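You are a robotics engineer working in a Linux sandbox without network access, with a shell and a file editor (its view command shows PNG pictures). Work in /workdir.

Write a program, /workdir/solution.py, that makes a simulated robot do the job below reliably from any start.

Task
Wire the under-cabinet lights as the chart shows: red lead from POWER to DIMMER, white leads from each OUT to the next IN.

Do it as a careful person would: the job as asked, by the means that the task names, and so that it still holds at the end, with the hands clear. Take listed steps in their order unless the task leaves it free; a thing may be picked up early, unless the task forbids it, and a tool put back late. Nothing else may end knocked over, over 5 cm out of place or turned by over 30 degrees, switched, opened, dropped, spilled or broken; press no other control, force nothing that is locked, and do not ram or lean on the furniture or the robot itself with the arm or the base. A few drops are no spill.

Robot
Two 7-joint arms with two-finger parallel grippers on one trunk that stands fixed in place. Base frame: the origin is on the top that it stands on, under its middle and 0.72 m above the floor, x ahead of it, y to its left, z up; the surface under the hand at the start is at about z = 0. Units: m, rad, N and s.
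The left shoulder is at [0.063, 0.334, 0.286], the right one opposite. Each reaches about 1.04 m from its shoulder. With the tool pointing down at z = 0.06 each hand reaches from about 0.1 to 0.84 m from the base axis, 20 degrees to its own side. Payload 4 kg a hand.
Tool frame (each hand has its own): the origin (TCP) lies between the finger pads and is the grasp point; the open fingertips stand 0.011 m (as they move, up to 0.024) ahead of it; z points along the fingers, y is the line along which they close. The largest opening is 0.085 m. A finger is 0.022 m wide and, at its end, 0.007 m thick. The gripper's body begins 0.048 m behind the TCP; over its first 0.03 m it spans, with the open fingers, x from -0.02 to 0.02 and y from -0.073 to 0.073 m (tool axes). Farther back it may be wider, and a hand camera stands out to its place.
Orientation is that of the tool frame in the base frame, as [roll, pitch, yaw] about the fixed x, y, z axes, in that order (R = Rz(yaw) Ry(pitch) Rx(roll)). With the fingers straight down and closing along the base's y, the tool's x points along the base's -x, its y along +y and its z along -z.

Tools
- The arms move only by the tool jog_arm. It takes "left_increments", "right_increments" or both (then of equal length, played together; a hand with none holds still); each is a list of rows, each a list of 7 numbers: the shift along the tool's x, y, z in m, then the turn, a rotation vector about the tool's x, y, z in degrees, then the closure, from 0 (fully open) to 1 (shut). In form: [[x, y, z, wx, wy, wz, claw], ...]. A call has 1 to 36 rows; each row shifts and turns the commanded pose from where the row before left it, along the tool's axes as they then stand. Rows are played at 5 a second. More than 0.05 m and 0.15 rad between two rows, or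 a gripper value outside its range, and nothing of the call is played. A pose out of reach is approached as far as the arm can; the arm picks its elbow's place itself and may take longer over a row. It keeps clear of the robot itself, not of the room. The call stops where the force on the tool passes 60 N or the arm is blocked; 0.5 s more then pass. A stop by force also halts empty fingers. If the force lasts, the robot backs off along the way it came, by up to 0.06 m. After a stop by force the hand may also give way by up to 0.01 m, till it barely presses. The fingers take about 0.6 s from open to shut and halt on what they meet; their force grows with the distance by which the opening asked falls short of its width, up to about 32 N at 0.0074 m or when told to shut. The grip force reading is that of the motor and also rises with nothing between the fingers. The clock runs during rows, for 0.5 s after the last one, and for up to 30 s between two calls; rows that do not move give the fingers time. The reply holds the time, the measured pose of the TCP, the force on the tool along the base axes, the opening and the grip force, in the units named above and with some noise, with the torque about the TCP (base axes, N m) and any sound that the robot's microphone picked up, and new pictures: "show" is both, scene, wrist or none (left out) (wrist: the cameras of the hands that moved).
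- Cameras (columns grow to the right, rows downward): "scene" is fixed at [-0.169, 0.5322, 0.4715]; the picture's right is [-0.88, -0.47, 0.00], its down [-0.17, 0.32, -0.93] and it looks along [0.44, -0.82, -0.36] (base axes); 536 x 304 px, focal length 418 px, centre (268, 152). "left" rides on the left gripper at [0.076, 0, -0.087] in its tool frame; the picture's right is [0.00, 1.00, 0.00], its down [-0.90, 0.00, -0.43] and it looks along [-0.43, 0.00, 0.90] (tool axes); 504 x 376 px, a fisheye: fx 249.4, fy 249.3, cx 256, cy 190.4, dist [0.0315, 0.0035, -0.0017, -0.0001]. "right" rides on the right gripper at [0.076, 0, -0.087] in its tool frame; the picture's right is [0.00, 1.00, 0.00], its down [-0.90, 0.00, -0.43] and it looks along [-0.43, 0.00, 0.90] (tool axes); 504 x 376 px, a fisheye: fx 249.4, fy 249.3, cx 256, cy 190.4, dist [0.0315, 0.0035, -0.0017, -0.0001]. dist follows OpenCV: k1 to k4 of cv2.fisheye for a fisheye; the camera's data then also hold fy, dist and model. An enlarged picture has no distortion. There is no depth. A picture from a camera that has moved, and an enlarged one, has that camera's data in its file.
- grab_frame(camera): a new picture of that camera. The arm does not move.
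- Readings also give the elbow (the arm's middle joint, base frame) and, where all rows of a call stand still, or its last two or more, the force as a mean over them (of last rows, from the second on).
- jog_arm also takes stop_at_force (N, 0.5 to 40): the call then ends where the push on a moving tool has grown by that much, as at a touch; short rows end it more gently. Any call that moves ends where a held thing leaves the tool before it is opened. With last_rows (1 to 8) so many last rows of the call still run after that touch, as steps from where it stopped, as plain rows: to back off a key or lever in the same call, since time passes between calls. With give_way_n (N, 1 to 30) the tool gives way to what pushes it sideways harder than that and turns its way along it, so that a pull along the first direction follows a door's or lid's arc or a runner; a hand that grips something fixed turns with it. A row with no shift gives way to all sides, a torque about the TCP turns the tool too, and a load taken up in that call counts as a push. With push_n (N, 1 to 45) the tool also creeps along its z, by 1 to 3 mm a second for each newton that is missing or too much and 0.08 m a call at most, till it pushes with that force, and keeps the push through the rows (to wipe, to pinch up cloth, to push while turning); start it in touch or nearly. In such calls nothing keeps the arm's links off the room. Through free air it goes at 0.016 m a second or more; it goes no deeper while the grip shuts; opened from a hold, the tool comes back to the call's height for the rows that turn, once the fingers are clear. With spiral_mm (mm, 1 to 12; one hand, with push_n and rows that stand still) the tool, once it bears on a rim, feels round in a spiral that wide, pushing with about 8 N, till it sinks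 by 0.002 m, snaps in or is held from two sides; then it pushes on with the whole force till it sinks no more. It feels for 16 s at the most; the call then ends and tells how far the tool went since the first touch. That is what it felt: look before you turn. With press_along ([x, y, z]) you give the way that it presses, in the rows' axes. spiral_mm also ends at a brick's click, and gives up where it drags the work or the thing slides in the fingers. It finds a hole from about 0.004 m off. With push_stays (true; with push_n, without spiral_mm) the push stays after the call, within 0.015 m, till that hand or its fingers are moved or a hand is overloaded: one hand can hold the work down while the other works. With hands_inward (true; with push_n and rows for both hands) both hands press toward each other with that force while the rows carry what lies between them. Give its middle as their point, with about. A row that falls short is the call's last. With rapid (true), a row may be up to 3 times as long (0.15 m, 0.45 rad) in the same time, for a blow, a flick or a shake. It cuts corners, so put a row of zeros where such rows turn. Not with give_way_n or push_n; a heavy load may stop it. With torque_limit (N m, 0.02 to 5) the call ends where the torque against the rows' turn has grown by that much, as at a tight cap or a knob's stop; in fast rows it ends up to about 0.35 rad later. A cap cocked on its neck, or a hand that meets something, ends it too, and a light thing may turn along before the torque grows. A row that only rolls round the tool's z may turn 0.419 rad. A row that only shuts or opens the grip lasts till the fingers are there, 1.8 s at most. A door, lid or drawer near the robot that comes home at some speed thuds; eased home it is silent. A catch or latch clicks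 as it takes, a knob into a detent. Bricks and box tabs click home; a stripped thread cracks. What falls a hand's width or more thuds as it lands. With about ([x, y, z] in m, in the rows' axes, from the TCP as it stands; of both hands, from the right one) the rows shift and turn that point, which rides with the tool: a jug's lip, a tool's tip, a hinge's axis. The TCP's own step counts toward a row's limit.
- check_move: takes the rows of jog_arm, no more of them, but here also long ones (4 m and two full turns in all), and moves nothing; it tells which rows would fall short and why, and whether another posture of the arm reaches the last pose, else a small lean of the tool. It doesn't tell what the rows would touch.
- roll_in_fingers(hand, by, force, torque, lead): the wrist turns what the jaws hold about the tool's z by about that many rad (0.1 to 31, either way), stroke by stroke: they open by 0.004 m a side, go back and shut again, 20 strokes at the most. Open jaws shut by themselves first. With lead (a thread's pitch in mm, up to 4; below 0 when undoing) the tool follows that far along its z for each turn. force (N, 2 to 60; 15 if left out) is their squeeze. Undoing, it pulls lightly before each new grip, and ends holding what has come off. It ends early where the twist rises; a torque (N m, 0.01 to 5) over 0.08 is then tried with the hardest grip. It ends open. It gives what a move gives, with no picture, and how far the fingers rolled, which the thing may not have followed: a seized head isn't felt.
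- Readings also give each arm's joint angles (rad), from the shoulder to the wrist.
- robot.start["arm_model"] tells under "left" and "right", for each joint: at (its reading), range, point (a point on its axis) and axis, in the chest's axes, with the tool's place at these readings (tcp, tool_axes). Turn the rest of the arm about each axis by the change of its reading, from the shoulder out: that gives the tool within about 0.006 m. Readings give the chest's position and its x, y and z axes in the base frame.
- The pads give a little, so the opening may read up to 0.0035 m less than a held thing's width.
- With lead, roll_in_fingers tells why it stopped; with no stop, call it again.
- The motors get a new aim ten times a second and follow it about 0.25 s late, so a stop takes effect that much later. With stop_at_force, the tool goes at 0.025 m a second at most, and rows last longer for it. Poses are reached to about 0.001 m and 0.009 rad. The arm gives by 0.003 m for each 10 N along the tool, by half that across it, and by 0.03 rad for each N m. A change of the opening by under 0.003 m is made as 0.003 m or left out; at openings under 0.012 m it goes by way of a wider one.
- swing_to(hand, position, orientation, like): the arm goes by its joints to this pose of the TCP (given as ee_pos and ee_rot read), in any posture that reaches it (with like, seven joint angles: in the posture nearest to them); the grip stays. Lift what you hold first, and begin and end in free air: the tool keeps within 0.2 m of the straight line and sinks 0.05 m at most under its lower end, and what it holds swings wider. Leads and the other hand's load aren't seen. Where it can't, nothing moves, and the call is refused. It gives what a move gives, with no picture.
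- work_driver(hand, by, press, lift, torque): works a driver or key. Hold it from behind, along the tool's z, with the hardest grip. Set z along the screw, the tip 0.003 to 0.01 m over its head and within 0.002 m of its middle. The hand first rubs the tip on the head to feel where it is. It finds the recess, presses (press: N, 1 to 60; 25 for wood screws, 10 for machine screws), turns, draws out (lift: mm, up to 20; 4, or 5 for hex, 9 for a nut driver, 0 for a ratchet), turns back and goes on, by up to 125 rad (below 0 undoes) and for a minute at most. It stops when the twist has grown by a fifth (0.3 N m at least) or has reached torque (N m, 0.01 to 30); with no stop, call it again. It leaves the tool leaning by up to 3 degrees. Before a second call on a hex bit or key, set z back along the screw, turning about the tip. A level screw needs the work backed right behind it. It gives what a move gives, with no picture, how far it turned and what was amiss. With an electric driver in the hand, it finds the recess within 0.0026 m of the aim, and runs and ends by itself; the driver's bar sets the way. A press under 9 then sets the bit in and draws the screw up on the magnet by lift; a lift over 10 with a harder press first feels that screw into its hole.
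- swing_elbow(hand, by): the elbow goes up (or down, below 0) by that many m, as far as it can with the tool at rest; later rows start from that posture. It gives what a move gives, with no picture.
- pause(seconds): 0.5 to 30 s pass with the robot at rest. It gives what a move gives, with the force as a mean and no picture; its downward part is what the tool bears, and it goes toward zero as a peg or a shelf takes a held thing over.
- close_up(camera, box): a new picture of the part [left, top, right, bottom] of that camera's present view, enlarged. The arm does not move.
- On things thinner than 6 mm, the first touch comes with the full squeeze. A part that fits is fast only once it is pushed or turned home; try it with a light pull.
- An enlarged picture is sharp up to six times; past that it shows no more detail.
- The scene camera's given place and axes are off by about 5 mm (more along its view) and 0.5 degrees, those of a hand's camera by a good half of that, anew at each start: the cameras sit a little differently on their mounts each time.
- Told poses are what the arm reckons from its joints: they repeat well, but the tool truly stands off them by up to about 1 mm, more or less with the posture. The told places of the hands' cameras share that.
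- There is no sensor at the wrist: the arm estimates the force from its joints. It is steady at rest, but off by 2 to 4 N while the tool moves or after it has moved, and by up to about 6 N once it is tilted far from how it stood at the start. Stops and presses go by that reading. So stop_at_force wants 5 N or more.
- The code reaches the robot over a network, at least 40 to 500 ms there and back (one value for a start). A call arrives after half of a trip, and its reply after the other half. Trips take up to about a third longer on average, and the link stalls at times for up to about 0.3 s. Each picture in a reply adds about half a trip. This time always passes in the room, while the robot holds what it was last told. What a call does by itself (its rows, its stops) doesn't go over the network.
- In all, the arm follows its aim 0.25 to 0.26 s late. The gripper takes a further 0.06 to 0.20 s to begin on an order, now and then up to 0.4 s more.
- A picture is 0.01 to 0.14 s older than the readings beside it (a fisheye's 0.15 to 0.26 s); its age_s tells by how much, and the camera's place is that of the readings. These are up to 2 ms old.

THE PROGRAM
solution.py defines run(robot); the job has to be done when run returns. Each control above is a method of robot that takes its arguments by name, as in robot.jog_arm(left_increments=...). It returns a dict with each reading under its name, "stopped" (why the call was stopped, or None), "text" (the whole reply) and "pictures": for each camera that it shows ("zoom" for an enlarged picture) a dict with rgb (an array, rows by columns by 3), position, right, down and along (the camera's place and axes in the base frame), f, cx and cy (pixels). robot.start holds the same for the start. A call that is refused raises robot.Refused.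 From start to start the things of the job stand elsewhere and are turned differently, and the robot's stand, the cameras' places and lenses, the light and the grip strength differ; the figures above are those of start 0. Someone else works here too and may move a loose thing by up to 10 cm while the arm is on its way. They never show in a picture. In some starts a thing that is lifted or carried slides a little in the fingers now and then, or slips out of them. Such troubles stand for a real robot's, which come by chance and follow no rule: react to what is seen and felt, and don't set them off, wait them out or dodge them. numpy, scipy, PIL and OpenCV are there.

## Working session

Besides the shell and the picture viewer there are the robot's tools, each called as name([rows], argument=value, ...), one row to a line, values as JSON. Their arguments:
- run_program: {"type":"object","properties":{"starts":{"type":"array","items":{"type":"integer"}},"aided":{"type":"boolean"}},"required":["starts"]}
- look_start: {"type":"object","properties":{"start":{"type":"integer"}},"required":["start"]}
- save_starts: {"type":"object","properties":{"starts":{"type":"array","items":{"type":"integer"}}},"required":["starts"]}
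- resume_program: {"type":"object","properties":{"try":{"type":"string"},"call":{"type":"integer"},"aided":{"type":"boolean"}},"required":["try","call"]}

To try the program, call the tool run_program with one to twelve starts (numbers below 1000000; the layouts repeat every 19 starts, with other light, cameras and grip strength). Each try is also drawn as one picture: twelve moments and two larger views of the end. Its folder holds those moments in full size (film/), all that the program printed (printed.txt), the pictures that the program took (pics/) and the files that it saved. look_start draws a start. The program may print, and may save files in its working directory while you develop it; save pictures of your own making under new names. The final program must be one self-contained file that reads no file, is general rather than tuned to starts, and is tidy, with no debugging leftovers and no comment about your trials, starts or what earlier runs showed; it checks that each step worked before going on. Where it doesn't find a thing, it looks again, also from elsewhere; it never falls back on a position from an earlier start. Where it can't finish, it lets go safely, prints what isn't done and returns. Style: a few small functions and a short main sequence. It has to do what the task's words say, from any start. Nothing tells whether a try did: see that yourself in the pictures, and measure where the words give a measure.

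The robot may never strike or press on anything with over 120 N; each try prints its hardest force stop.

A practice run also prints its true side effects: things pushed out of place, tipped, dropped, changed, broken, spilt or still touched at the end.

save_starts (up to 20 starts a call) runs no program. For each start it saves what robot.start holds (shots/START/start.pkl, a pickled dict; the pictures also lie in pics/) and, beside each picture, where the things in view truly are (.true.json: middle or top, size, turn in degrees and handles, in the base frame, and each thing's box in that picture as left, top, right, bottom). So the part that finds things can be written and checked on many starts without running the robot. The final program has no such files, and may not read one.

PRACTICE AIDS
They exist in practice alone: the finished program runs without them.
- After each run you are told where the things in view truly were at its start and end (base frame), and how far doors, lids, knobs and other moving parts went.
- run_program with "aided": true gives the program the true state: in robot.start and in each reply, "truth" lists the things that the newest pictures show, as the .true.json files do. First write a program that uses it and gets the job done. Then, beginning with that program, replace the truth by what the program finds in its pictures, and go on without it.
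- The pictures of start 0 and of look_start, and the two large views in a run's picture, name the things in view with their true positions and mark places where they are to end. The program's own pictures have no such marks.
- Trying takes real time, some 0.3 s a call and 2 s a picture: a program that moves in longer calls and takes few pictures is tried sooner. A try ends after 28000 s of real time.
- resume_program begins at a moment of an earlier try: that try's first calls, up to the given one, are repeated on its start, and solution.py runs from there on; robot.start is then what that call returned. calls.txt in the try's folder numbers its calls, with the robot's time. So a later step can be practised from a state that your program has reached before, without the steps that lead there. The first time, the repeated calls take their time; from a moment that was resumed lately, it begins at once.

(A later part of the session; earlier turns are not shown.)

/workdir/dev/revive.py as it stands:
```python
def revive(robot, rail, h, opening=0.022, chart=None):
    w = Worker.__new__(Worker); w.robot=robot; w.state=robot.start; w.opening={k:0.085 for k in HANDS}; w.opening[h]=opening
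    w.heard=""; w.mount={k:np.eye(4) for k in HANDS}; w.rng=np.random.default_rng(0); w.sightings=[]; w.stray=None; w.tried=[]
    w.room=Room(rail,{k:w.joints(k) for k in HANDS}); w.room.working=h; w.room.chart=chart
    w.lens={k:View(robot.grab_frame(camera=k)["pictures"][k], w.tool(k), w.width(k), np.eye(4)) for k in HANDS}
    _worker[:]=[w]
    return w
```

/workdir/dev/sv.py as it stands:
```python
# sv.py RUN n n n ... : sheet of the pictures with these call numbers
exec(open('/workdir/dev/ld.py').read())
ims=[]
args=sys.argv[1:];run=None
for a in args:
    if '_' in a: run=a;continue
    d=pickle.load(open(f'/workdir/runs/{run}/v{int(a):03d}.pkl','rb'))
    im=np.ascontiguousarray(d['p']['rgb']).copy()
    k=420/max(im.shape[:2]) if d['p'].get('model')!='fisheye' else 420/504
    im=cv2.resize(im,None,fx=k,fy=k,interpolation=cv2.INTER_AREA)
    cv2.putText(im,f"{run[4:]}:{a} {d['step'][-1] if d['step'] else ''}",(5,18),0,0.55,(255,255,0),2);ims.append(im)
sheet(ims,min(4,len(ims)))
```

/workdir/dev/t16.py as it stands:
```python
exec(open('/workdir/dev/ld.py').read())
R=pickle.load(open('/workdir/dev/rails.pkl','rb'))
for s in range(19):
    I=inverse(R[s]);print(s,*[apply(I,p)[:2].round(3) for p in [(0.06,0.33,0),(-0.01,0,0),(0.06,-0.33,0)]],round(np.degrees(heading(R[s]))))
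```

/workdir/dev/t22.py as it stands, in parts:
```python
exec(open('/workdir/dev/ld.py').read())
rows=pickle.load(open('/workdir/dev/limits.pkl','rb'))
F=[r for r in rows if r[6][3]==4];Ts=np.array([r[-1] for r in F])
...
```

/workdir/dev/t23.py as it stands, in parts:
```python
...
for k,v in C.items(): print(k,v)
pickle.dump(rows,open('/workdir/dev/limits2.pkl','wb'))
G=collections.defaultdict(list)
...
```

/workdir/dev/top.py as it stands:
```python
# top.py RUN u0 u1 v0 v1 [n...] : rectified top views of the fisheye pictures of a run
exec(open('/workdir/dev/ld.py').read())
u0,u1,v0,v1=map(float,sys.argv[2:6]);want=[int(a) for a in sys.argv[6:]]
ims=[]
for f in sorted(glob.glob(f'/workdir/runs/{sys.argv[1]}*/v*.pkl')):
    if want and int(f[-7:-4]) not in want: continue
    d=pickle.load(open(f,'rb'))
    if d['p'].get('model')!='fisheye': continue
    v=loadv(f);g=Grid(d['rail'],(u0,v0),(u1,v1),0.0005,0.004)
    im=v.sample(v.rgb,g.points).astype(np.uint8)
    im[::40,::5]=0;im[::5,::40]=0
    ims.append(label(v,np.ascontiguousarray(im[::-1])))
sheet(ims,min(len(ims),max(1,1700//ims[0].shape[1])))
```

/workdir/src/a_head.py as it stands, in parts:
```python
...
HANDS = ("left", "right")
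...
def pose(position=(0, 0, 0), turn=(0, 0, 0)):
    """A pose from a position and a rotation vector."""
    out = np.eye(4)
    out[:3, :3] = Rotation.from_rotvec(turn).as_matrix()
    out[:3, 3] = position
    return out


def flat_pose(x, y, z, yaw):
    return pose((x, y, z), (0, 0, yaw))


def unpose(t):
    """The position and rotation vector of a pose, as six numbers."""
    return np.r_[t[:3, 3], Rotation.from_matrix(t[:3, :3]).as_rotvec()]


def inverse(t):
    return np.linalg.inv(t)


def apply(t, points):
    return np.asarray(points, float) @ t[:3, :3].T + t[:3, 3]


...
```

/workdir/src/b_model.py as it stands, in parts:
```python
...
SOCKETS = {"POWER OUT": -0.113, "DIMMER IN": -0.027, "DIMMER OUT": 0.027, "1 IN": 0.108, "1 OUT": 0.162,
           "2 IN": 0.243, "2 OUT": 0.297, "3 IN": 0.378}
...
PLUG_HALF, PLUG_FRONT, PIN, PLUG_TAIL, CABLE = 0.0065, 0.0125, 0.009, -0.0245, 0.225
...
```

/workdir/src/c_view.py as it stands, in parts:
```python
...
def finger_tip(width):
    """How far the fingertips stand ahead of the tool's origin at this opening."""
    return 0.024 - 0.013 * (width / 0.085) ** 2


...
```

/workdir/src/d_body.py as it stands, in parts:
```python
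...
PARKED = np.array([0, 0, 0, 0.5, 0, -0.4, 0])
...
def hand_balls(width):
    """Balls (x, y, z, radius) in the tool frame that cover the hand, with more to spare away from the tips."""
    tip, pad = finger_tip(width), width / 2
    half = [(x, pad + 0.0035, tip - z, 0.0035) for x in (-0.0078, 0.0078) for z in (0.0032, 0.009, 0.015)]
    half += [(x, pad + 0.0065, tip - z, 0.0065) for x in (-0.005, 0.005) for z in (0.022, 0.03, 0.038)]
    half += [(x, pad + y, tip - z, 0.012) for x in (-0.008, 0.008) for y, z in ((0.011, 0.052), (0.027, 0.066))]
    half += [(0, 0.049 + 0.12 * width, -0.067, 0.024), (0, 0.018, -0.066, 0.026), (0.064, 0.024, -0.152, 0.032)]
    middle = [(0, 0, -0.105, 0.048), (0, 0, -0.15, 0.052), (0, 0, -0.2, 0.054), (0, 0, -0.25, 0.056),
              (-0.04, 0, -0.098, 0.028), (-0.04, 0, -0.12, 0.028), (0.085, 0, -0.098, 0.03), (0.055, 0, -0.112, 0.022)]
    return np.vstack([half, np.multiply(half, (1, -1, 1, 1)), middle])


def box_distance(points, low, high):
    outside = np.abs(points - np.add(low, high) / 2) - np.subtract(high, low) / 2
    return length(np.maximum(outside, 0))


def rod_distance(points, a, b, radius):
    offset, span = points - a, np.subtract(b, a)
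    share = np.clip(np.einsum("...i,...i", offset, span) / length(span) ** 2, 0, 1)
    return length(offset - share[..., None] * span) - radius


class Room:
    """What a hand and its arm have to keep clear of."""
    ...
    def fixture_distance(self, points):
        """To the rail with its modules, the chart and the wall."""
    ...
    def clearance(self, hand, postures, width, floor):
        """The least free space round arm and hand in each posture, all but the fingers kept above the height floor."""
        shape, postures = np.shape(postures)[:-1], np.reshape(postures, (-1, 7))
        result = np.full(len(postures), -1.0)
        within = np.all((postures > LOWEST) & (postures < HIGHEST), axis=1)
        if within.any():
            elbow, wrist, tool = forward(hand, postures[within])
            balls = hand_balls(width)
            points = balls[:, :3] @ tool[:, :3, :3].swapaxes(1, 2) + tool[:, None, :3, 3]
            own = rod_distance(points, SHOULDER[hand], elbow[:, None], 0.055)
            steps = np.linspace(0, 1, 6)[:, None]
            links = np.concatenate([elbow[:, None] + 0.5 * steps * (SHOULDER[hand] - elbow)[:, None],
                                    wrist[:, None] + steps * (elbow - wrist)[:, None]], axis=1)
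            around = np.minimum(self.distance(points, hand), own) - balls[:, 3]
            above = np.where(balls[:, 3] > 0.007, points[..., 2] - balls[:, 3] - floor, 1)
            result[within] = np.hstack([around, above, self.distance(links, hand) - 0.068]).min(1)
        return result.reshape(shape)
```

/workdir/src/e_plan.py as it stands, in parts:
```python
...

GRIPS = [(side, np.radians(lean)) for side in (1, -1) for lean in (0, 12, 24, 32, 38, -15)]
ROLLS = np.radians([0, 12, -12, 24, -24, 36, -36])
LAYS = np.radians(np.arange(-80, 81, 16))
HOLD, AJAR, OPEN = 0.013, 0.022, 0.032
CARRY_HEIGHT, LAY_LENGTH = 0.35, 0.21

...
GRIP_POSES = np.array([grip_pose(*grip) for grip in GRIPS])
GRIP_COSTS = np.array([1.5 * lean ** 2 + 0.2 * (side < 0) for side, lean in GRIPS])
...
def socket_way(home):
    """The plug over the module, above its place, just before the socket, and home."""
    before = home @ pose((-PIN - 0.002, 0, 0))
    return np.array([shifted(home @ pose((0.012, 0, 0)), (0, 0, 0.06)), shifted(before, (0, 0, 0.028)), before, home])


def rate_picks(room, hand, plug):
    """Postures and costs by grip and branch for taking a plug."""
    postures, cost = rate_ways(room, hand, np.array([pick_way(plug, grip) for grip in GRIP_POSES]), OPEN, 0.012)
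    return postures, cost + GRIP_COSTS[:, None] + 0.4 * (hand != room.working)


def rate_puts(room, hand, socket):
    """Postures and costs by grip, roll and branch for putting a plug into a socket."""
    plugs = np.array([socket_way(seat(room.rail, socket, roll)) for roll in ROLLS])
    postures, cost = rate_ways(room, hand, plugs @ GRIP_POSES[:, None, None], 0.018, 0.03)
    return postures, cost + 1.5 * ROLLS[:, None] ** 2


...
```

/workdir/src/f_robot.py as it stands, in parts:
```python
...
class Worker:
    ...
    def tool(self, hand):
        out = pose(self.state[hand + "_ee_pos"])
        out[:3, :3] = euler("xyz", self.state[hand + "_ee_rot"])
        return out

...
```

```bash
cd /workdir && cat runs/029_start14/printed.txt; grep jog runs/029_start14/log.txt | awk '{print $1,$2,$7,$8,$9,$17,$18,$19}' | paste - - - ; sed -i 's/^sheet(ims,min(4,len(ims)))/sheet(ims,min(int(os.environ.get("C",4)),len(ims)))/; s/420/S/g; s/^ims=\[\]/ims=[];S=int(os.environ.get("S",420))/' dev/sv.py; C=6 S=310 python dev/sv.py 029_start14 $(ls runs/029_start14/v*.pkl | sed 's/.*v0*\([0-9]*\).pkl/\1/')
```

```text
3 t144 [0.4039, -0.123, 0.1413] [-2.6, -9.0, -12.1]	4 t146 [0.4122, -0.0826, 0.1445] [-1.0, -1.1, -1.2]	5 t150 [0.3958, 0.0097, 0.1269] [-0.9, 0.7, -0.7]
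8 t154 [0.4352, -0.0465, 0.0794] [-3.6, 5.2, 0.7]	11 t156 [0.4352, -0.0464, 0.0794] [-3.6, 5.2, 0.9]	14 t158 [0.4352, -0.0464, 0.0794] [-3.7, 5.1, 0.9]
15 t159 [0.4352, -0.0464, 0.0794] [-3.7, 5.2, 0.8]	16 t160 [0.4104, -0.0242, 0.1313] [-0.2, 0.2, -0.9]	19 t163 [0.4151, -0.0277, 0.078] [-0.6, -0.6, -0.3]
22 t166 [0.4079, -0.1123, 0.0444] [-0.7, 0.4, 0.3]	25 t169 [0.4075, -0.1109, 0.0744] [-0.9, 0.3, -0.7]	26 t170 [0.4107, -0.088, 0.1388] [0.4, -0.4, -0.2]
27 t175 [0.34, 0.1053, 0.1096] [0.2, -2.3, -1.0]	30 t180 [0.3919, -0.0658, 0.0776] [-1.4, 0.6, -0.9]	33 t183 [0.408, -0.1121, 0.0445] [-0.4, 0.6, 0.3]
36 t185 [0.407, -0.1116, 0.0739] [-0.7, -0.6, -1.8]	37 t186 [0.4106, -0.0874, 0.1389] [-1.2, -0.1, -0.4]	38 t190 [0.4574, 0.0668, 0.0874] [-1.6, -1.6, -1.4]
41 t193 [0.4682, 0.0094, 0.0835] [0.3, 2.5, -0.7]	44 t195 [0.468, 0.009, 0.0833] [0.3, 2.9, -0.8]	47 t197 [0.468, 0.0089, 0.0833] [0.4, 3.0, -0.8]
48 t198 [0.468, 0.009, 0.0833] [0.4, 3.0, -0.8]	49 t202 [0.3669, 0.092, 0.1098] [-0.8, -2.1, -1.3]	52 t206 [0.4243, -0.0592, 0.0782] [-0.7, 0.0, -0.8]
55 t208 [0.4242, -0.059, 0.0781] [-1.2, 0.0, -0.8]	58 t210 [0.4242, -0.0591, 0.078] [-1.2, 0.1, -0.8]	59 t211 [0.4242, -0.0591, 0.078] [-1.2, 0.0, -0.8]
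60 t212 [0.4242, -0.0591, 0.078] [-1.2, 0.0, -0.8]	63 t214 [0.4242, -0.0591, 0.078] [-1.2, 0.0, -0.8]	66 t216 [0.4242, -0.0591, 0.078] [-1.3, 0.0, -0.9]
69 t218 [0.4242, -0.0591, 0.078] [-1.3, -0.1, -0.8]		
```

View /workdir/dev/s.png

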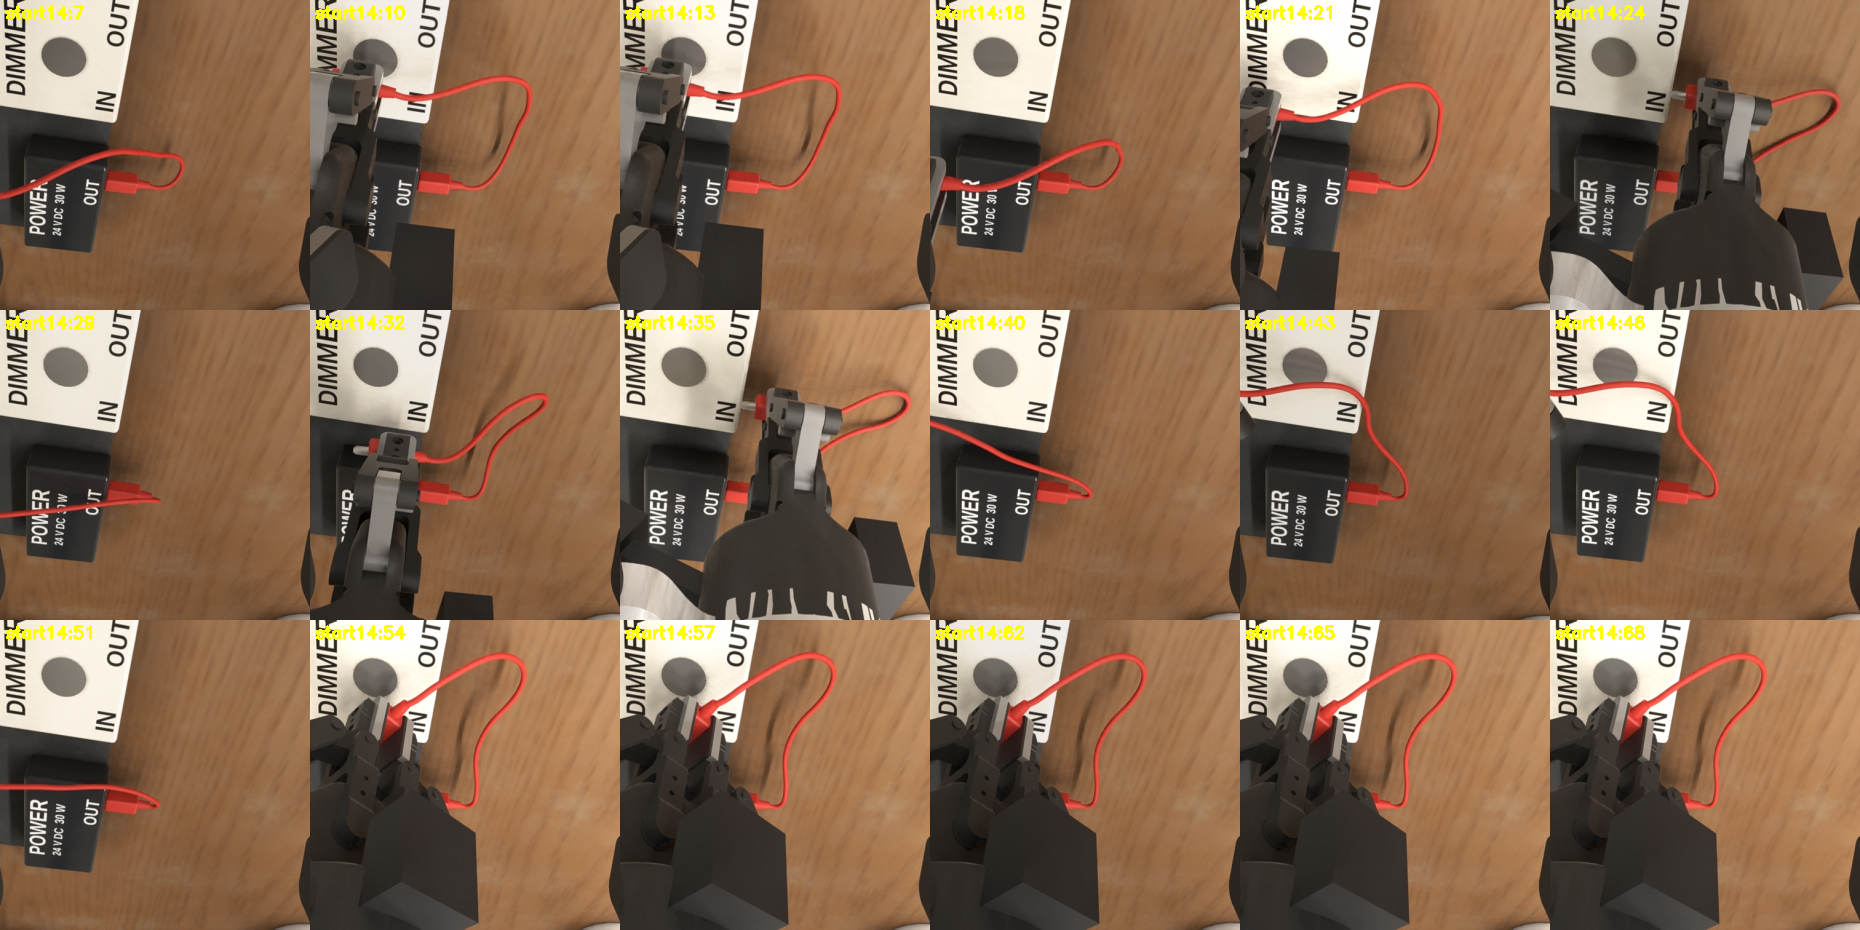

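```bash
cd /workdir
cat > dev/t25.py <<'EOF'
exec(open('/workdir/dev/ld.py').read())
A=pickle.load(open('/workdir/dev/limits.pkl','rb'));B=pickle.load(open('/workdir/dev/limits2.pkl','rb'))
rows=[(r[-1],0.013,r[6],r[0]) for r in A]+[(r[-1],r[2],r[7],r[0]) for r in B if r[1][1]<-0.1]
rows=[r for r in rows if r[2][2]>-190]
Ts=np.array([r[0] for r in rows]);W=np.array([r[1] for r in rows]);print(len(rows))
kind=np.array([f"{r[2][0] if abs(r[2][0])>10 else 0},{r[2][2]//10},{r[2][3]}" for r in rows])
import collections;print(collections.Counter(kind))
def balls(x):
    o=np.ones(len(W));tip=finger_tip(W)
    out=[]
    for sx in (1,-1):
        for sy in (1,-1):
            out.append(np.c_[sx*x[0]*o,sy*(W/2+x[1]),tip-x[2],0*o])
            out.append(np.c_[sx*x[3]*o,sy*(0.12*W+x[4]),x[5]*o,x[6]*o])
            out.append(np.c_[sx*x[7]*o,sy*(W/2+x[8]),tip-x[9],x[10]*o])
            out.append(np.c_[x[11]*o,sy*x[12]*o,x[13]*o+sx*x[14],x[15]*o])
    return np.stack(out,1)
def dist(x):
    b=balls(x);P=b[...,:3]@Ts[:,:3,:3].swapaxes(1,2)+Ts[:,None,:3,3]
    c=np.array([0.06+x[16],-0.33+x[17],x[18]])
    return rod_distance(P,c,(c[0],c[1],0.3),x[19])-b[...,3]
x0=np.array([7,6,5, 2,49,-67,20, 6,22,60,8, -40,5,-100,8,22, 0,0,50,62])/1000
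f=lambda x:np.r_[dist(x).min(1),0.03*(x-x0)]
best=None;rng=np.random.default_rng(0)
for k in range(8):
    s=least_squares(f,x0+rng.normal(size=20)*0.003*(k>0),loss='soft_l1',f_scale=0.001,x_scale=0.003)
    if best is None or s.cost<best.cost: best=s
print((best.x*1000).round(1).tolist());d=dist(best.x);who=d.argmin(1)%4
for k in range(4): print(k,(who==k).sum(),(1000*np.percentile(d.min(1)[who==k],[0,5,25,50,75,95,100])).round(1) if (who==k).any() else '')
EOF
python dev/t25.py
```

```text
457
Counter({np.str_('0,2,4'): 229, np.str_('-40,-10,28'): 128, np.str_('0,1,4'): 46, np.str_('0,-7,24'): 43, np.str_('85,-10,30'): 6, np.str_('0,-5,12'): 3, np.str_('0,-3,12'): 1, np.str_('-40,-12,28'): 1})
[7.9, 4.6, 3.9, 10.2, 58.5, -65.6, -3.3, 3.3, 21.0, 49.6, 6.5, -52.6, 14.7, -92.6, 8.3, -5.1, 4.3, -2.6, 51.7, 61.4]
0 302 [-4.  -1.6 -0.6  0.1  0.5  1.5 29.9]
1 17 [-1.  -1.  -0.7  0.1  0.5  0.8  1.1]
2 30 [-1.5 -1.  -0.4 -0.1  0.3  2.1 73.2]
3 108 [-1.2 -1.  -0.4 -0.1  0.4  2.1  4.6]
```

```bash
cd /workdir && ls shots | head -30 | tr '\n' ' '; python - <<'EOF'
exec(open('/workdir/dev/ld.py').read())
for s in (0,1,2,6,11,12):
    st=pickle.load(open(f'/workdir/shots/{s}/start.pkl','rb'))
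    m=st['arm_model']
    if s==0: print(m['right'].keys() if isinstance(m['right'],dict) else type(m['right'])); print(st.keys())
    for h in HANDS:
        J=m[h]['joints'] if 'joints' in m[h] else m[h]
        print(s,h,J[0],J[1]['point'])
print(open('/workdir/dev/t16.py').read())
EOF
grep -h adjust runs/020_start0/log.txt runs/020_start2/log.txt runs/019_start1/log.txt | cut -c1-60
```

```text
0 1 10 11 12 13 14 15 16 17 18 2 3 4 5 6 7 8 9 dict_keys(['at', 'range', 'point', 'axis', 'slides', 'tcp', 'tool_axes'])
dict_keys(['stopped', 'text', 't', 'left_ee_pos', 'left_ee_rot', 'left_wrist_force', 'left_torque', 'left_width', 'left_gripper_force', 'left_joint angles', 'left_elbow', 'right_ee_pos', 'right_ee_rot', 'right_wrist_force', 'right_torque', 'right_width', 'right_gripper_force', 'right_joint angles', 'right_elbow', 'chest position', 'chest axes', 'pictures', 'arm_model'])
   adjust [ 0.1263 -0.0651 -0.0001] -82.73 [[-0.0, 0.0, -0.0
   adjust [ 0.1259 -0.0673 -0.0001] -82.73 [[-0.0, -0.0, 0.0
   adjust [ 0.1265 -0.0672 -0.0001] -82.72 [[0.0, 0.0, -0.0,
   adjust [ 0.1264 -0.0672 -0.0001] -82.62 [[1.8, -2.3, 0.2,
   adjust [ 0.1261 -0.067  -0.0001] -82.62 [[2.6, -2.3, 0.2,
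   adjust [ 0.1258 -0.0669 -0.0001] -82.62 [[2.8, -1.4, 0.4,
   adjust [ 0.1422 -0.1119  0.    ] -85.41 [[0.0, 0.0, -0.0,
   adjust [ 0.1421 -0.1125  0.0001] -85.39 [[0.0, -0.0, -0.0
   adjust [ 0.1414 -0.1124  0.0001] -85.38 [[0.0, -0.0, 0.0,
   adjust [ 0.1414 -0.1124  0.0001] -85.32 [[5.1, -2.2, 1.1,
   adjust [ 0.1412 -0.1123  0.0001] -85.32 [[5.2, -2.3, 1.1,
   adjust [ 0.141  -0.1125  0.0001] -85.21 [[5.3, -1.6, 1.3,Traceback (most recent call last):
  File "<stdin>", line 8, in <module>
KeyError: 0
```

```bash
cd /workdir && python - <<'EOF'
exec(open('/workdir/dev/ld.py').read())
for s in (0,1,2,6,11,12):
    st=pickle.load(open(f'/workdir/shots/{s}/start.pkl','rb'))
    m=st['arm_model']
    for h in HANDS:
        print(s,h,np.round(m[h]['point'][0],4),np.round(m[h]['axis'][0],4),np.round(m[h]['point'][1],4),st['chest position'])
print(open('/workdir/dev/t16.py').read())
EOF
python dev/t16.py
```

```text
0 left [ 0.06    0.33   -0.1283] [ 0.  0. -1.] [0.0631 0.3344 0.    ] [-0.0001, 0.0001, 0.2859]
0 right [ 0.06   -0.33   -0.1283] [0. 0. 1.] [ 0.0595 -0.3354  0.    ] [-0.0001, 0.0001, 0.2859]
1 left [ 0.06    0.33   -0.1283] [ 0.  0. -1.] [0.0636 0.334  0.    ] [0.0001, -0.0001, 0.2856]
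1 right [ 0.06   -0.33   -0.1283] [0. 0. 1.] [ 0.058 -0.335  0.   ] [0.0001, -0.0001, 0.2856]
2 left [ 0.06    0.33   -0.1283] [ 0.  0. -1.] [0.0636 0.334  0.    ] [-0.0, -0.0001, 0.2858]
2 right [ 0.06   -0.33   -0.1283] [0. 0. 1.] [ 0.0578 -0.3349  0.    ] [-0.0, -0.0001, 0.2858]
6 left [ 0.06    0.33   -0.1283] [ 0.  0. -1.] [0.0631 0.3344 0.    ] [0.0001, -0.0, 0.2859]
6 right [ 0.06   -0.33   -0.1283] [0. 0. 1.] [ 0.0595 -0.3353  0.    ] [0.0001, -0.0, 0.2859]
11 left [ 0.06    0.33   -0.1283] [ 0.  0. -1.] [0.0635 0.3341 0.    ] [0.0001, -0.0, 0.2859]
11 right [ 0.06   -0.33   -0.1283] [0. 0. 1.] [ 0.0639 -0.3337  0.    ] [0.0001, -0.0, 0.2859]
12 left [ 0.06    0.33   -0.1283] [ 0.  0. -1.] [0.0587 0.3352 0.    ] [0.0002, 0.0001, 0.2857]
12 right [ 0.06   -0.33   -0.1283] [0. 0. 1.] [ 0.0599 -0.3354  0.    ] [0.0002, 0.0001, 0.2857]
exec(open('/workdir/dev/ld.py').read())
R=pickle.load(open('/workdir/dev/rails.pkl','rb'))
for s in range(19):
    I=inverse(R[s]);print(s,*[apply(I,p)[:2].round(3) for p in [(0.06,0.33,0),(-0.01,0,0),(0.06,-0.33,0)]],round(np.degrees(heading(R[s]))))

0 [-0.402 -0.011] [-0.084 -0.123] [ 0.252 -0.096] -83
1 [-0.417 -0.083] [-0.089 -0.162] [ 0.242 -0.101] -88
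2 [-0.447 -0.043] [-0.124 -0.14 ] [ 0.211 -0.096] -85
3 [-0.36  -0.035] [-0.05  -0.167] [ 0.288 -0.162] -79
4 [-0.293  0.137] [-0.077 -0.122] [ 0.226 -0.271] -52
5 [ 0.639 -0.234] [0.712 0.095] [0.644 0.426] -180
6 [-0.378 -0.121] [-0.044 -0.167] [ 0.28  -0.073] -94
7 [-0.36   0.164] [-0.156 -0.106] [ 0.139 -0.269] -49
8 [ 0.438 -0.248] [0.571 0.061] [0.568 0.399] -169
9 [-0.402  0.15 ] [-0.196 -0.117] [ 0.101 -0.277] -50
10 [ 0.553 -0.279] [0.652 0.043] [0.612 0.378] -175
11 [-0.353 -0.062] [-0.028 -0.153] [ 0.306 -0.104] -86
12 [-0.367  0.417] [-0.422  0.084] [-0.336 -0.243] -3
13 [-0.382 -0.033] [-0.068 -0.158] [ 0.269 -0.144] -80
14 [-0.409  0.385] [-0.45  0.05] [-0.351 -0.272] -5
15 [-0.346  0.361] [-0.35   0.024] [-0.216 -0.286] -11
16 [ 0.625 -0.238] [0.703 0.09 ] [0.642 0.422] -178
17 [-0.098 -0.193] [ 0.239 -0.182] [ 0.543 -0.035] -104
18 [-0.394 -0.039] [-0.074 -0.147] [ 0.262 -0.115] -83
```

```bash
cd /workdir && for r in 026_start16 026_start14 020_start8 018_start5 020_start2 026_start15 026_start17; do echo $r; grep -B1 "!! look_for_tail\|!! measure" runs/$r/log.txt | cut -c1-100 | tr '\n' ' '; echo; done; grep -A4 "!! look_for_tail" runs/026_start16/log.txt runs/020_start8/log.txt runs/018_start5/log.txt -A8 -h | grep "<< look"; grep -B6 -A6 "!! measure" runs/026_start15/log.txt | cut -c1-150;  grep "look_for_tail" runs/026_start17/log.txt
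```

```text
026_start16
68 grab_frame left !! look_for_tail the loose end of the lead in DIMMER IN is not to be seen 
026_start14
219 grab_frame right !! look_for_tail the loose end of the lead in 1 OUT is not to be seen 
020_start8
69 grab_frame left !! look_for_tail the loose end of the lead in DIMMER IN is not to be seen 
018_start5
72 grab_frame left !! look_for_tail the loose end of the lead in DIMMER IN is not to be seen 
020_start2
71 grab_frame right !! look_for_tail the loose end of the lead in POWER OUT is not to be seen --    fit plug 0.26 [1.8, 0.5, -0.0, 0.3, -0.6, 119.9] !! measure_plug what lies there is not a plug lying flat --    fit plug 0.26 [0.2, -0.4, 0.0, -0.4, 0.5, -116.5] !! measure_plug what lies there is not a plug lying flat 
026_start15
   fit plug 0.23 [-1.5, 2.6, -0.0, -0.1, -0.0, -166.8] !! measure_plug what lies there is not a plug lying flat 
026_start17

<< look_for_tail (u0.0200 v-0.2580 z0.0065 h-60) cpu 0.7
<< look_for_tail (u-0.0880 v-0.2570 z0.0066 h-120) cpu 0.6
>> take [0.8 right 3 IN side1 lean0 roll-12 plug(u0.1140 v-0.1010 z0.0064 h-82)] white
251 t403 jog r 2 {} [0.421, -0.2108, 0.0949] [0.34, 0.48, 0.04, 2.03, -0.02, 0.63, -1.93] [0.9, -1.5, -0.6] 0.0315 
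>> measure_plug right white
253 grab_frame right
254 close_up right
   fit plug 0.23 [-1.5, 2.6, -0.0, -0.1, -0.0, -166.8]
!! measure_plug what lies there is not a plug lying flat
!! take what lies there is not a plug lying flat
>> give_back [0.8 right 3 IN side1 lean0 roll-12 plug(u0.1140 v-0.1010 z0.0064 h-82)]
>> let_go right
255 t405 jog r 2 {} [0.421, -0.2108, 0.0949] [0.34, 0.48, 0.04, 2.03, -0.02, 0.63, -1.93] [0.8, -1.5, -0.6] 0.0217 
256 t407 jog r 4 {} [0.4205, -0.2109, 0.1656] [0.36, 0.34, 0.05, 1.94, -0.02, 0.85, -1.94] [1.2, -0.8, -2.1] 0.0217 
<< let_go None cpu 0.0
>> look_for_tail red DIMMER IN 0
<< look_for_tail (u0.0690 v-0.2220 z0.0065 h-30) cpu 0.7
>> look_for_tail white 2 IN 0
<< look_for_tail (u0.0990 v-0.1860 z0.0065 h-172) cpu 0.7
>> look_for_tail white 1 IN 0
<< look_for_tail (u0.1330 v-0.2780 z0.0065 h-83) cpu 0.7
>> look_for_tail white 3 IN 0
<< look_for_tail (u0.3550 v-0.2740 z0.0064 h-98) cpu 0.7
>> look_for_tail white 3 IN 1
<< look_for_tail (u0.3570 v-0.2770 z0.0064 h-90) cpu 0.7
```

```bash
cd /workdir && python dev/sv.py 026_start16 68 026_start14 219 020_start8 69 018_start5 72 020_start2 71; grep -B12 ">> take \[0.8 right 3 IN" runs/026_start15/log.txt | grep "grab\|look_over" | cut -c1-400; grep -B3 -A2 "look_for_tail (u0.3550" runs/026_start17/log.txt | cut -c1-150;  grep -B14 "look_for_tail white 3 IN 0" runs/026_start17/log.txt | grep plug_in
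```

```text
248 grab_frame right
>> look_for_tail white 3 IN 0
270 t495 swing l [-0.0297, -0.1336, 0.2045] [1.76, 0.48, 0.0, 1.57, -0.01, 1.09, -1.12] dq 0.02 [-0.7, -1.0, -0.9] 0.022 
272 grab_frame left
<< look_for_tail (u0.3550 v-0.2740 z0.0064 h-98) cpu 0.7
>> look_for_tail white 3 IN 1
273 t502 swing l [-0.029, -0.1362, 0.2041] [1.76, 0.48, 0.0, 1.57, -0.0, 1.08, -2.3] dq 0.0 [-0.1, -0.4, 1.1] 0.022 
>> plug_in [1.5 left 3 IN side1 lean0 roll0 plug(u-0.2246 v0.1502 z0.0064 h172)]
<< plug_in None cpu 0.1
```

View /workdir/dev/s.png

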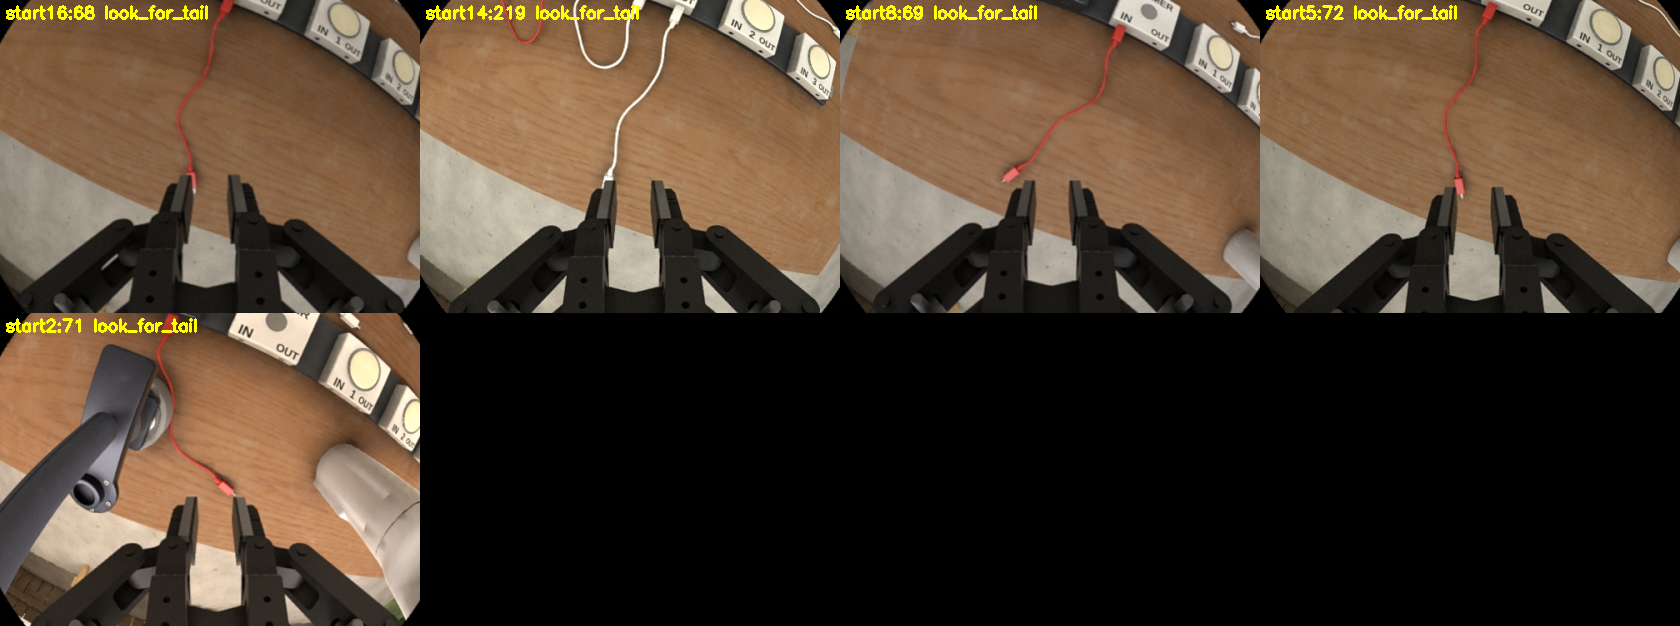

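```bash
cd /workdir && cat > dev/t26.py <<'EOF'
exec(open('/workdir/dev/ld.py').read())
d=pickle.load(open('/workdir/runs/026_start16/v233.pkl','rb'))
room=Room(d['rail'],{h:PARKED for h in HANDS});room.chart=d['chart'];room.plugged=d['plugged'];print(room.plugged)
print(unpose(inverse(room.rail)@room.chart))
for u,v,hd in((0.104,0.197,0),(-0.163,0.191,np.pi)):
    plug=room.rail@flat_pose(u,v,PLUG_HALF,hd);print('in chart',apply(inverse(room.chart),plug[:3,3]))
    for h in HANDS:
        P,c=rate_picks(room,h,plug);print(h,c.min(1).round(1))
        g=room.clearance(h,P,OPEN,0.012).min(-1).max(-1);print('   ',(1000*g).round())
    b=hand_balls(OPEN);pts=apply(plug@GRIP_POSES[0],b[:,:3]);g=room.fixture_distance(pts)-b[:,3];k=np.argsort(g)[:4];print(b[k],g[k])
EOF
python dev/t26.py
```

```text
{'POWER OUT', 'DIMMER IN', '2 OUT', '3 IN', '1 OUT', '2 IN'}
[-0.009   0.226  -0.      0.      0.     -0.0175]
in chart [ 0.1135 -0.027   0.0065]
left [inf inf inf inf inf inf inf inf inf inf inf inf]
    [   -3.    -3.    -5.    -7.   -10. -1000.    -3.    -3.    -5.    -7.   -10. -1000.]
right [inf inf inf inf inf inf inf inf inf inf inf inf]
    [ -3.  -3.  -5.  -7. -10.  -3.  -3.  -3.  -5.  -7. -10.  -3.]
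[[ 0.     -0.0528 -0.067   0.024 ]
 [ 0.0078 -0.0195  0.019   0.0035]
 [-0.0078 -0.0195  0.019   0.0035]
 [ 0.008  -0.043  -0.0438  0.012 ]] [-0.003   0.0059  0.0061  0.0065]
in chart [-0.1534 -0.0377  0.0065]
left [inf inf inf inf inf inf inf inf inf inf inf inf]
    [-1000. -1000. -1000. -1000. -1000. -1000. -1000. -1000. -1000. -1000. -1000. -1000.]
right [inf inf inf inf inf inf inf inf inf inf inf inf]
    [-1000. -1000. -1000. -1000. -1000. -1000. -1000. -1000. -1000. -1000. -1000. -1000.]
[[ 0.      0.0528 -0.067   0.024 ]
 [-0.0078  0.0195  0.019   0.0035]
 [ 0.0078  0.0195  0.019   0.0035]
 [-0.008   0.043  -0.0438  0.012 ]] [0.0063 0.0152 0.0154 0.0158]
```

```bash
cd /workdir && grep -B22 -A8 "!! plug_in something" runs/026_start14/log.txt | cut -c1-330 | grep -v swing; grep -B8 "!! plug_in something" runs/020_start8/log.txt | cut -c1-250; grep -B8 -A4 "stopped in row 6" runs/026_start17/log.txt | cut -c1-250
```

```text
   fit plug 0.7 [-0.1, -0.4, 0.0, 1.4, 0.0, 86.7]
<< measure_plug (u-0.1978 v0.1284 z0.0065 h177) cpu 0.1
163 t259 jog r 4 {} [0.2532, 0.056, 0.0405] [1.08, 0.67, -0.04, 1.9, 0.04, 0.57, 1.86] [-0.2, -0.2, 0.0] 0.032 
164 t260 jog r 4 {'stop_at_force': 10} [0.2526, 0.0558, 0.0252] [1.08, 0.7, -0.04, 1.91, 0.05, 0.53, 1.86] [-1.2, 0.2, -0.1] 0.032 
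165 t262 jog r 2 {} [0.2525, 0.0558, 0.0252] [1.08, 0.7, -0.04, 1.91, 0.05, 0.53, 1.86] [-1.2, 0.3, 0.0] 0.0128 
166 close_up right
167 t263 jog r 3 {} [0.2529, 0.0565, 0.0859] [1.08, 0.58, -0.04, 1.87, 0.04, 0.69, 1.87] [-0.5, 0.1, -1.6] 0.0128 
<< take [-0.0018  0.      0.0187  3.14    0.0046 -0.0031] cpu 0.1
>> carry_lead [1.0 right 1 OUT side1 lean0 roll0 plug(u-0.2070 v0.1270 z0.0065 h-180)]
<< carry_lead None cpu 0.0
>> plug_in [1.0 right 1 OUT side1 lean0 roll0 plug(u-0.2070 v0.1270 z0.0065 h-180)]
175 close_up right
176 t277 jog r 2 {} [0.5964, -0.1269, 0.0723] [0.36, 0.85, -0.01, 1.34, 0.01, 0.95, 1.12] [-0.6, 0.8, 0.2] 0.0128 
177 t279 jog r 6 {'stop_at_force': 10} [0.5966, -0.1266, 0.0569] [0.35, 0.87, -0.01, 1.35, 0.02, 0.92, 1.12] [-0.1, -1.1, -1.5] 0.0131 stopped in row 6 (right hand): the force on the tool changed by as much as was asked; the commanded pose now lies on the row's line, as far along as the tool got
178 t280 jog r 3 {'stop_at_force': 10} [0.5962, -0.127, 0.0556] [0.35, 0.88, -0.01, 1.34, 0.02, 0.93, 1.11] [-1.4, 0.6, -0.4] 0.0131 stopped in row 3 (right hand): the force on the tool changed by as much as was asked; the commanded pose now lies on the row's line, as far along as the tool got
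179 t281 jog r 3 {'stop_at_force': 10} [0.5965, -0.1268, 0.0552] [0.35, 0.88, -0.02, 1.35, 0.02, 0.92, 1.12] [-1.1, 0.4, -1.2] 0.0131 stopped in row 3 (right hand): the force on the tool changed by as much as was asked; the commanded pose now lies on the row's line, as far along as the tool got
!! plug_in something is in the way before the socket
>> give_back [1.0 right 1 OUT side1 lean0 roll0 plug(u-0.2070 v0.1270 z0.0065 h-180)]
180 t282 jog r 2 {} [0.5957, -0.1332, 0.0552] [0.34, 0.87, -0.02, 1.36, 0.02, 0.91, 1.13] [-0.5, 0.4, 0.3] 0.0128 
>> let_go right
181 t283 jog r 2 {} [0.5957, -0.1333, 0.0553] [0.34, 0.87, -0.02, 1.36, 0.02, 0.91, 1.13] [-0.5, 0.3, 0.4] 0.0221 
182 t285 jog r 4 {} [0.5959, -0.1333, 0.1253] [0.33, 0.78, -0.03, 1.3, 0.02, 1.07, 1.13] [-0.3, 1.0, -0.6] 0.0221 
<< let_go None cpu 0.0
<< give_back None cpu 0.0
>> look_over white
144 t229 swing l [0.2927, 0.1942, 0.0963] [0.54, 0.42, -0.01, 2.19, 0.03, 0.73, 0.08] dq 0.02 [-0.4, 4.1, -1.4] 0.0127 
145 t231 swing l [0.2529, 0.1169, 0.1061] [0.93, 0.42, 0.0, 2.14, 0.13, 0.78, 0.34] dq 0.03 [1.3, 4.2, -0.6] 0.0132 
>> plug_in [0.6 left 2 OUT side1 lean12 roll0 plug(u0.2130 v-0.1440 z0.0066 h172)]
147 close_up left
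148 t233 jog l 2 {} [0.2493, 0.1395, 0.0742] [0.89, 0.47, -0.01, 2.23, 0.17, 0.63, 0.33] [-2.2, 2.0, 1.0] 0.0127 
149 t235 jog l 6 {'stop_at_force': 10} [0.2488, 0.1404, 0.0604] [0.89, 0.5, -0.01, 2.25, 0.18, 0.58, 0.32] [0.2, 2.5, 3.6] 0.0127 stopped in row 5 (left hand): the force on the tool changed by as much as was asked; the commanded pose now lies on the 
150 t236 jog l 3 {'stop_at_force': 10} [0.249, 0.1401, 0.0601] [0.89, 0.51, -0.01, 2.25, 0.18, 0.58, 0.32] [1.1, 2.4, 1.9] 0.0127 stopped in row 2 (left hand): the force on the tool changed by as much as was asked; the commanded pose now lies on the 
151 t237 jog l 3 {'stop_at_force': 10} [0.2494, 0.1394, 0.0598] [0.89, 0.51, -0.01, 2.25, 0.19, 0.58, 0.32] [0.5, 2.7, 2.3] 0.0127 stopped in row 2 (left hand): the force on the tool changed by as much as was asked; the commanded pose now lies on the
!! plug_in something is in the way before the socket
<< take [-0.0016  0.      0.0186  3.14    0.0095  0.0031] cpu 0.2
80 t162 swing r [0.0475, 0.1511, 0.1434] [1.56, 0.6, -0.06, 1.59, 0.04, 0.99, 1.62] dq 0.05 [0.4, -1.0, -0.5] 0.0127 
81 t165 swing r [0.0942, 0.1202, 0.1004] [1.42, 0.73, 0.01, 1.53, -0.13, 1.12, 0.86] dq 0.04 [0.7, -2.1, 0.8] 0.0132 
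82 t167 swing r [0.1568, 0.1689, 0.0998] [1.3, 0.77, -0.05, 1.43, -0.07, 1.08, 0.59] dq 0.03 [0.7, -1.8, -0.1] 0.0132 
83 t174 swing r [0.2534, 0.302, 0.1039] [1.27, 1.03, -0.0, 0.84, -0.0, 1.28, -1.52] dq 0.01 [0.9, -1.8, -0.4] 0.0132 
>> plug_in [0.7 right POWER OUT side1 lean0 roll0 plug(u0.0690 v-0.2220 z0.0065 h-30)]
85 close_up right
86 t177 jog r 2 {} [0.2317, 0.3075, 0.072] [1.31, 1.05, 0.02, 0.88, -0.01, 1.2, -1.55] [1.5, -0.3, -0.5] 0.0132 
87 t180 jog r 6 {'stop_at_force': 10} [0.2307, 0.3066, 0.0437] [1.31, 1.09, 0.02, 0.89, -0.01, 1.16, -1.54] [0.4, -2.7, -2.3] 0.0127 stopped in row 6 (right hand): the force on the tool changed by as much as was asked; the commanded pose now lies on 
88 t181 jog r 1 {'stop_at_force': 10} [0.2309, 0.3068, 0.0439] [1.31, 1.09, 0.01, 0.9, -0.02, 1.16, -1.54] [-0.2, -5.0, -3.6] 0.0127 
89 t182 jog r 1 {} [0.2308, 0.3067, 0.0438] [1.31, 1.09, 0.01, 0.9, -0.01, 1.15, -1.53] [-1.1, -6.3, -3.5] 0.0127 
   press from [-11.5  -0.9  -0.8  -0.    2.    4.2]
   press 96 -8.6:5 -7.8:6 -6.9:9 -6.4:11 -2.2:12* -2.0:12* -2.0:-0* end [-2.  -1.  -0.8 -2.   2.   2.2] [ 0.3 -7.3 -3.1]
```

```bash
cd /workdir && cp -r src dev/src_v1 && python - <<'EOF'
import re
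p='src/d_body.py';s=open(p).read()
s=s.replace("half += [(0, 0.049 + 0.12 * width, -0.067, 0.024),","half += [(0, 0.046 + 0.1 * width, -0.067, 0.022),")
s=s.replace('''def box_distance(points''','''def guarded_points(width):
    """The points of the hand that the robot's own guard keeps away from the arms' columns."""
    tip, pad = finger_tip(width), width / 2
    half = [(x, *rest) for x in (-0.008, 0.008)
            for rest in ((pad + 0.0046, tip - 0.004), (pad + 0.026, tip - 0.05), (0.056 + 0.12 * width, -0.066))]
    half += [(-0.048, 0.013, -0.086), (-0.048, 0.013, -0.1)]
    return np.vstack([half, np.multiply(half, (1, -1, 1))])


def box_distance(points''')
s=s.replace('''            points = balls[:, :3] @ tool[:, :3, :3].swapaxes(1, 2) + tool[:, None, :3, 3]
''','''            points, guarded = (local @ tool[:, :3, :3].swapaxes(1, 2) + tool[:, None, :3, 3]
                               for local in (balls[:, :3], guarded_points(width)))
            guard = rod_distance(np.abs(guarded - (0.0643, 0, 0)), (0, 0.3326, 0.052), (0, 0.3326, 0.3), 0.0625)
''')
s=s.replace("np.hstack([around, above,","np.hstack([around, above, guard,")
open(p,'w').write(s)
p='src/e_plan.py';s=open(p).read()
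s=s.replace("for lean in (0, 12, 24, 32, 38, -15)]","for lean in (0, 8, 16, 24, 31, 38, -15)]")
s=s.replace("ROLLS = np.radians([0, 12, -12, 24, -24, 36, -36])","ROLLS = np.radians([0, 12, -12, 24, -24, 33, -33, 42, -42])")
s=s.replace("before = home @ pose((-PIN - 0.002, 0, 0))","before = home @ pose((-PIN - STANDOFF, 0, 0))")
s=s.replace("CARRY_HEIGHT, LAY_LENGTH = 0.35, 0.21","CARRY_HEIGHT, LAY_LENGTH, STANDOFF = 0.35, 0.21, 0.0045")
s=s.replace("GRIP_POSES[:, None, None], 0.018, 0.03)","GRIP_POSES[:, None, None], HOLD, 0.033)")
open(p,'w').write(s)
EOF
cat > dev/t27.py <<'EOF'
exec(open('/workdir/dev/ld.py').read())
import time
R=pickle.load(open('/workdir/dev/rails.pkl','rb'))
for f in sorted(glob.glob('/workdir/runs/0[12]*_start*/log.txt')):
    vs=sorted(glob.glob(os.path.dirname(f)+'/v*.pkl'));s=int(f.split('start')[1].split('/')[0])
    if len(vs)>12 and 'adjust' in open(f).read(): R[s]=pickle.load(open(vs[-1],'rb'))['rail']
pickle.dump(R,open('/workdir/dev/rails2.pkl','wb'))
for s in (0,1,2,11,18,4,6):
    room=Room(R[s],{h:PARKED for h in HANDS});room.chart=R[s]@pose((0.1,0.3,0))
    print('layout',s,apply(inverse(R[s]),(0.06,-0.33,0))[:2])
    for so in SOCKETS:
        out=[]
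        for STANDOFF in (0.0045,0.002):
          for h in HANDS:
            P,c=rate_puts(room,h,so);c=c+GRIP_COSTS[:,None,None];g,r,b=np.unravel_index(c.argmin(),c.shape)
            gap=room.clearance(h,P[g,r,b],HOLD,0.033).min()
            out.append(f"{h[0]} {c.min():.1f} s{GRIPS[g][0]} l{np.degrees(GRIPS[g][1]):.0f} r{np.degrees(ROLLS[r]):.0f} g{gap*1000:.1f} n{np.isfinite(c).any(2).sum()}" if np.isfinite(c.min()) else h[0]+' -')
        if any(o.endswith('-') for o in out[:2]) and (all(o.endswith('-') for o in out[:2]) or min(int(o.split('n')[-1]) for o in out[:2] if 'n' in o)<25) or max([int(o.split('n')[-1]) for o in out[:2] if 'n' in o]+[0])<25: print('   ',so,' | '.join(out))
EOF
time python dev/t27.py
```

```text
layout 0 [ 0.2524 -0.0991]
    2 IN l - | r - | l - | r -
    2 OUT l 1.6 s1 l24 r0 g0.5 n1 | r 1.0 s1 l16 r33 g1.9 n12 | l 0.8 s1 l24 r-12 g1.1 n3 | r 1.0 s1 l16 r33 g1.9 n18
layout 1 [ 0.2451 -0.1097]
    2 IN l 0.8 s1 l24 r-12 g1.1 n18 | r 1.1 s1 l38 r0 g0.7 n10 | l 0.8 s1 l24 r-12 g1.1 n18 | r 1.0 s1 l38 r0 g2.1 n10
    2 OUT l 1.0 s1 l24 r-12 g1.1 n4 | r 0.9 s1 l31 r12 g0.9 n22 | l 1.0 s1 l24 r-12 g1.1 n4 | r 0.9 s1 l31 r12 g0.9 n24
layout 2 [ 0.2099 -0.0988]
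    2 IN l - | r - | l - | r 1.4 s1 l0 r42 g0.5 n2
layout 11 [ 0.3059 -0.1037]
    2 OUT l 1.3 s1 l0 r-42 g0.5 n2 | r - | l 0.9 s1 l16 r-24 g1.1 n6 | r -
    3 IN l 1.0 s1 l24 r-24 g1.0 n4 | r 0.9 s1 l16 r24 g1.2 n18 | l 0.8 s1 l16 r-12 g0.6 n5 | r 0.9 s1 l16 r24 g1.2 n20
layout 18 [ 0.2647 -0.1214]
    2 OUT l 0.6 s1 l16 r-12 g1.5 n10 | r 0.9 s1 l31 r0 g2.1 n21 | l 0.6 s1 l16 r-12 g1.5 n11 | r 0.9 s1 l31 r0 g2.1 n22
layout 4 [ 0.2231 -0.276 ]
    POWER OUT l 0.4 s1 l0 r12 g2.8 n4 | r 0.3 s1 l0 r0 g2.4 n23 | l 0.4 s1 l0 r12 g3.0 n5 | r 0.3 s1 l0 r0 g3.0 n24
layout 6 [ 0.2804 -0.0733]
    2 IN l - | r - | l - | r -
    2 OUT l - | r - | l - | r -
    3 IN l - | r 0.8 s1 l0 r33 g3.0 n18 | l - | r 0.8 s1 l0 r33 g3.0 n18
real	0m33.521s
user	0m31.923s
sys	0m1.322s
```

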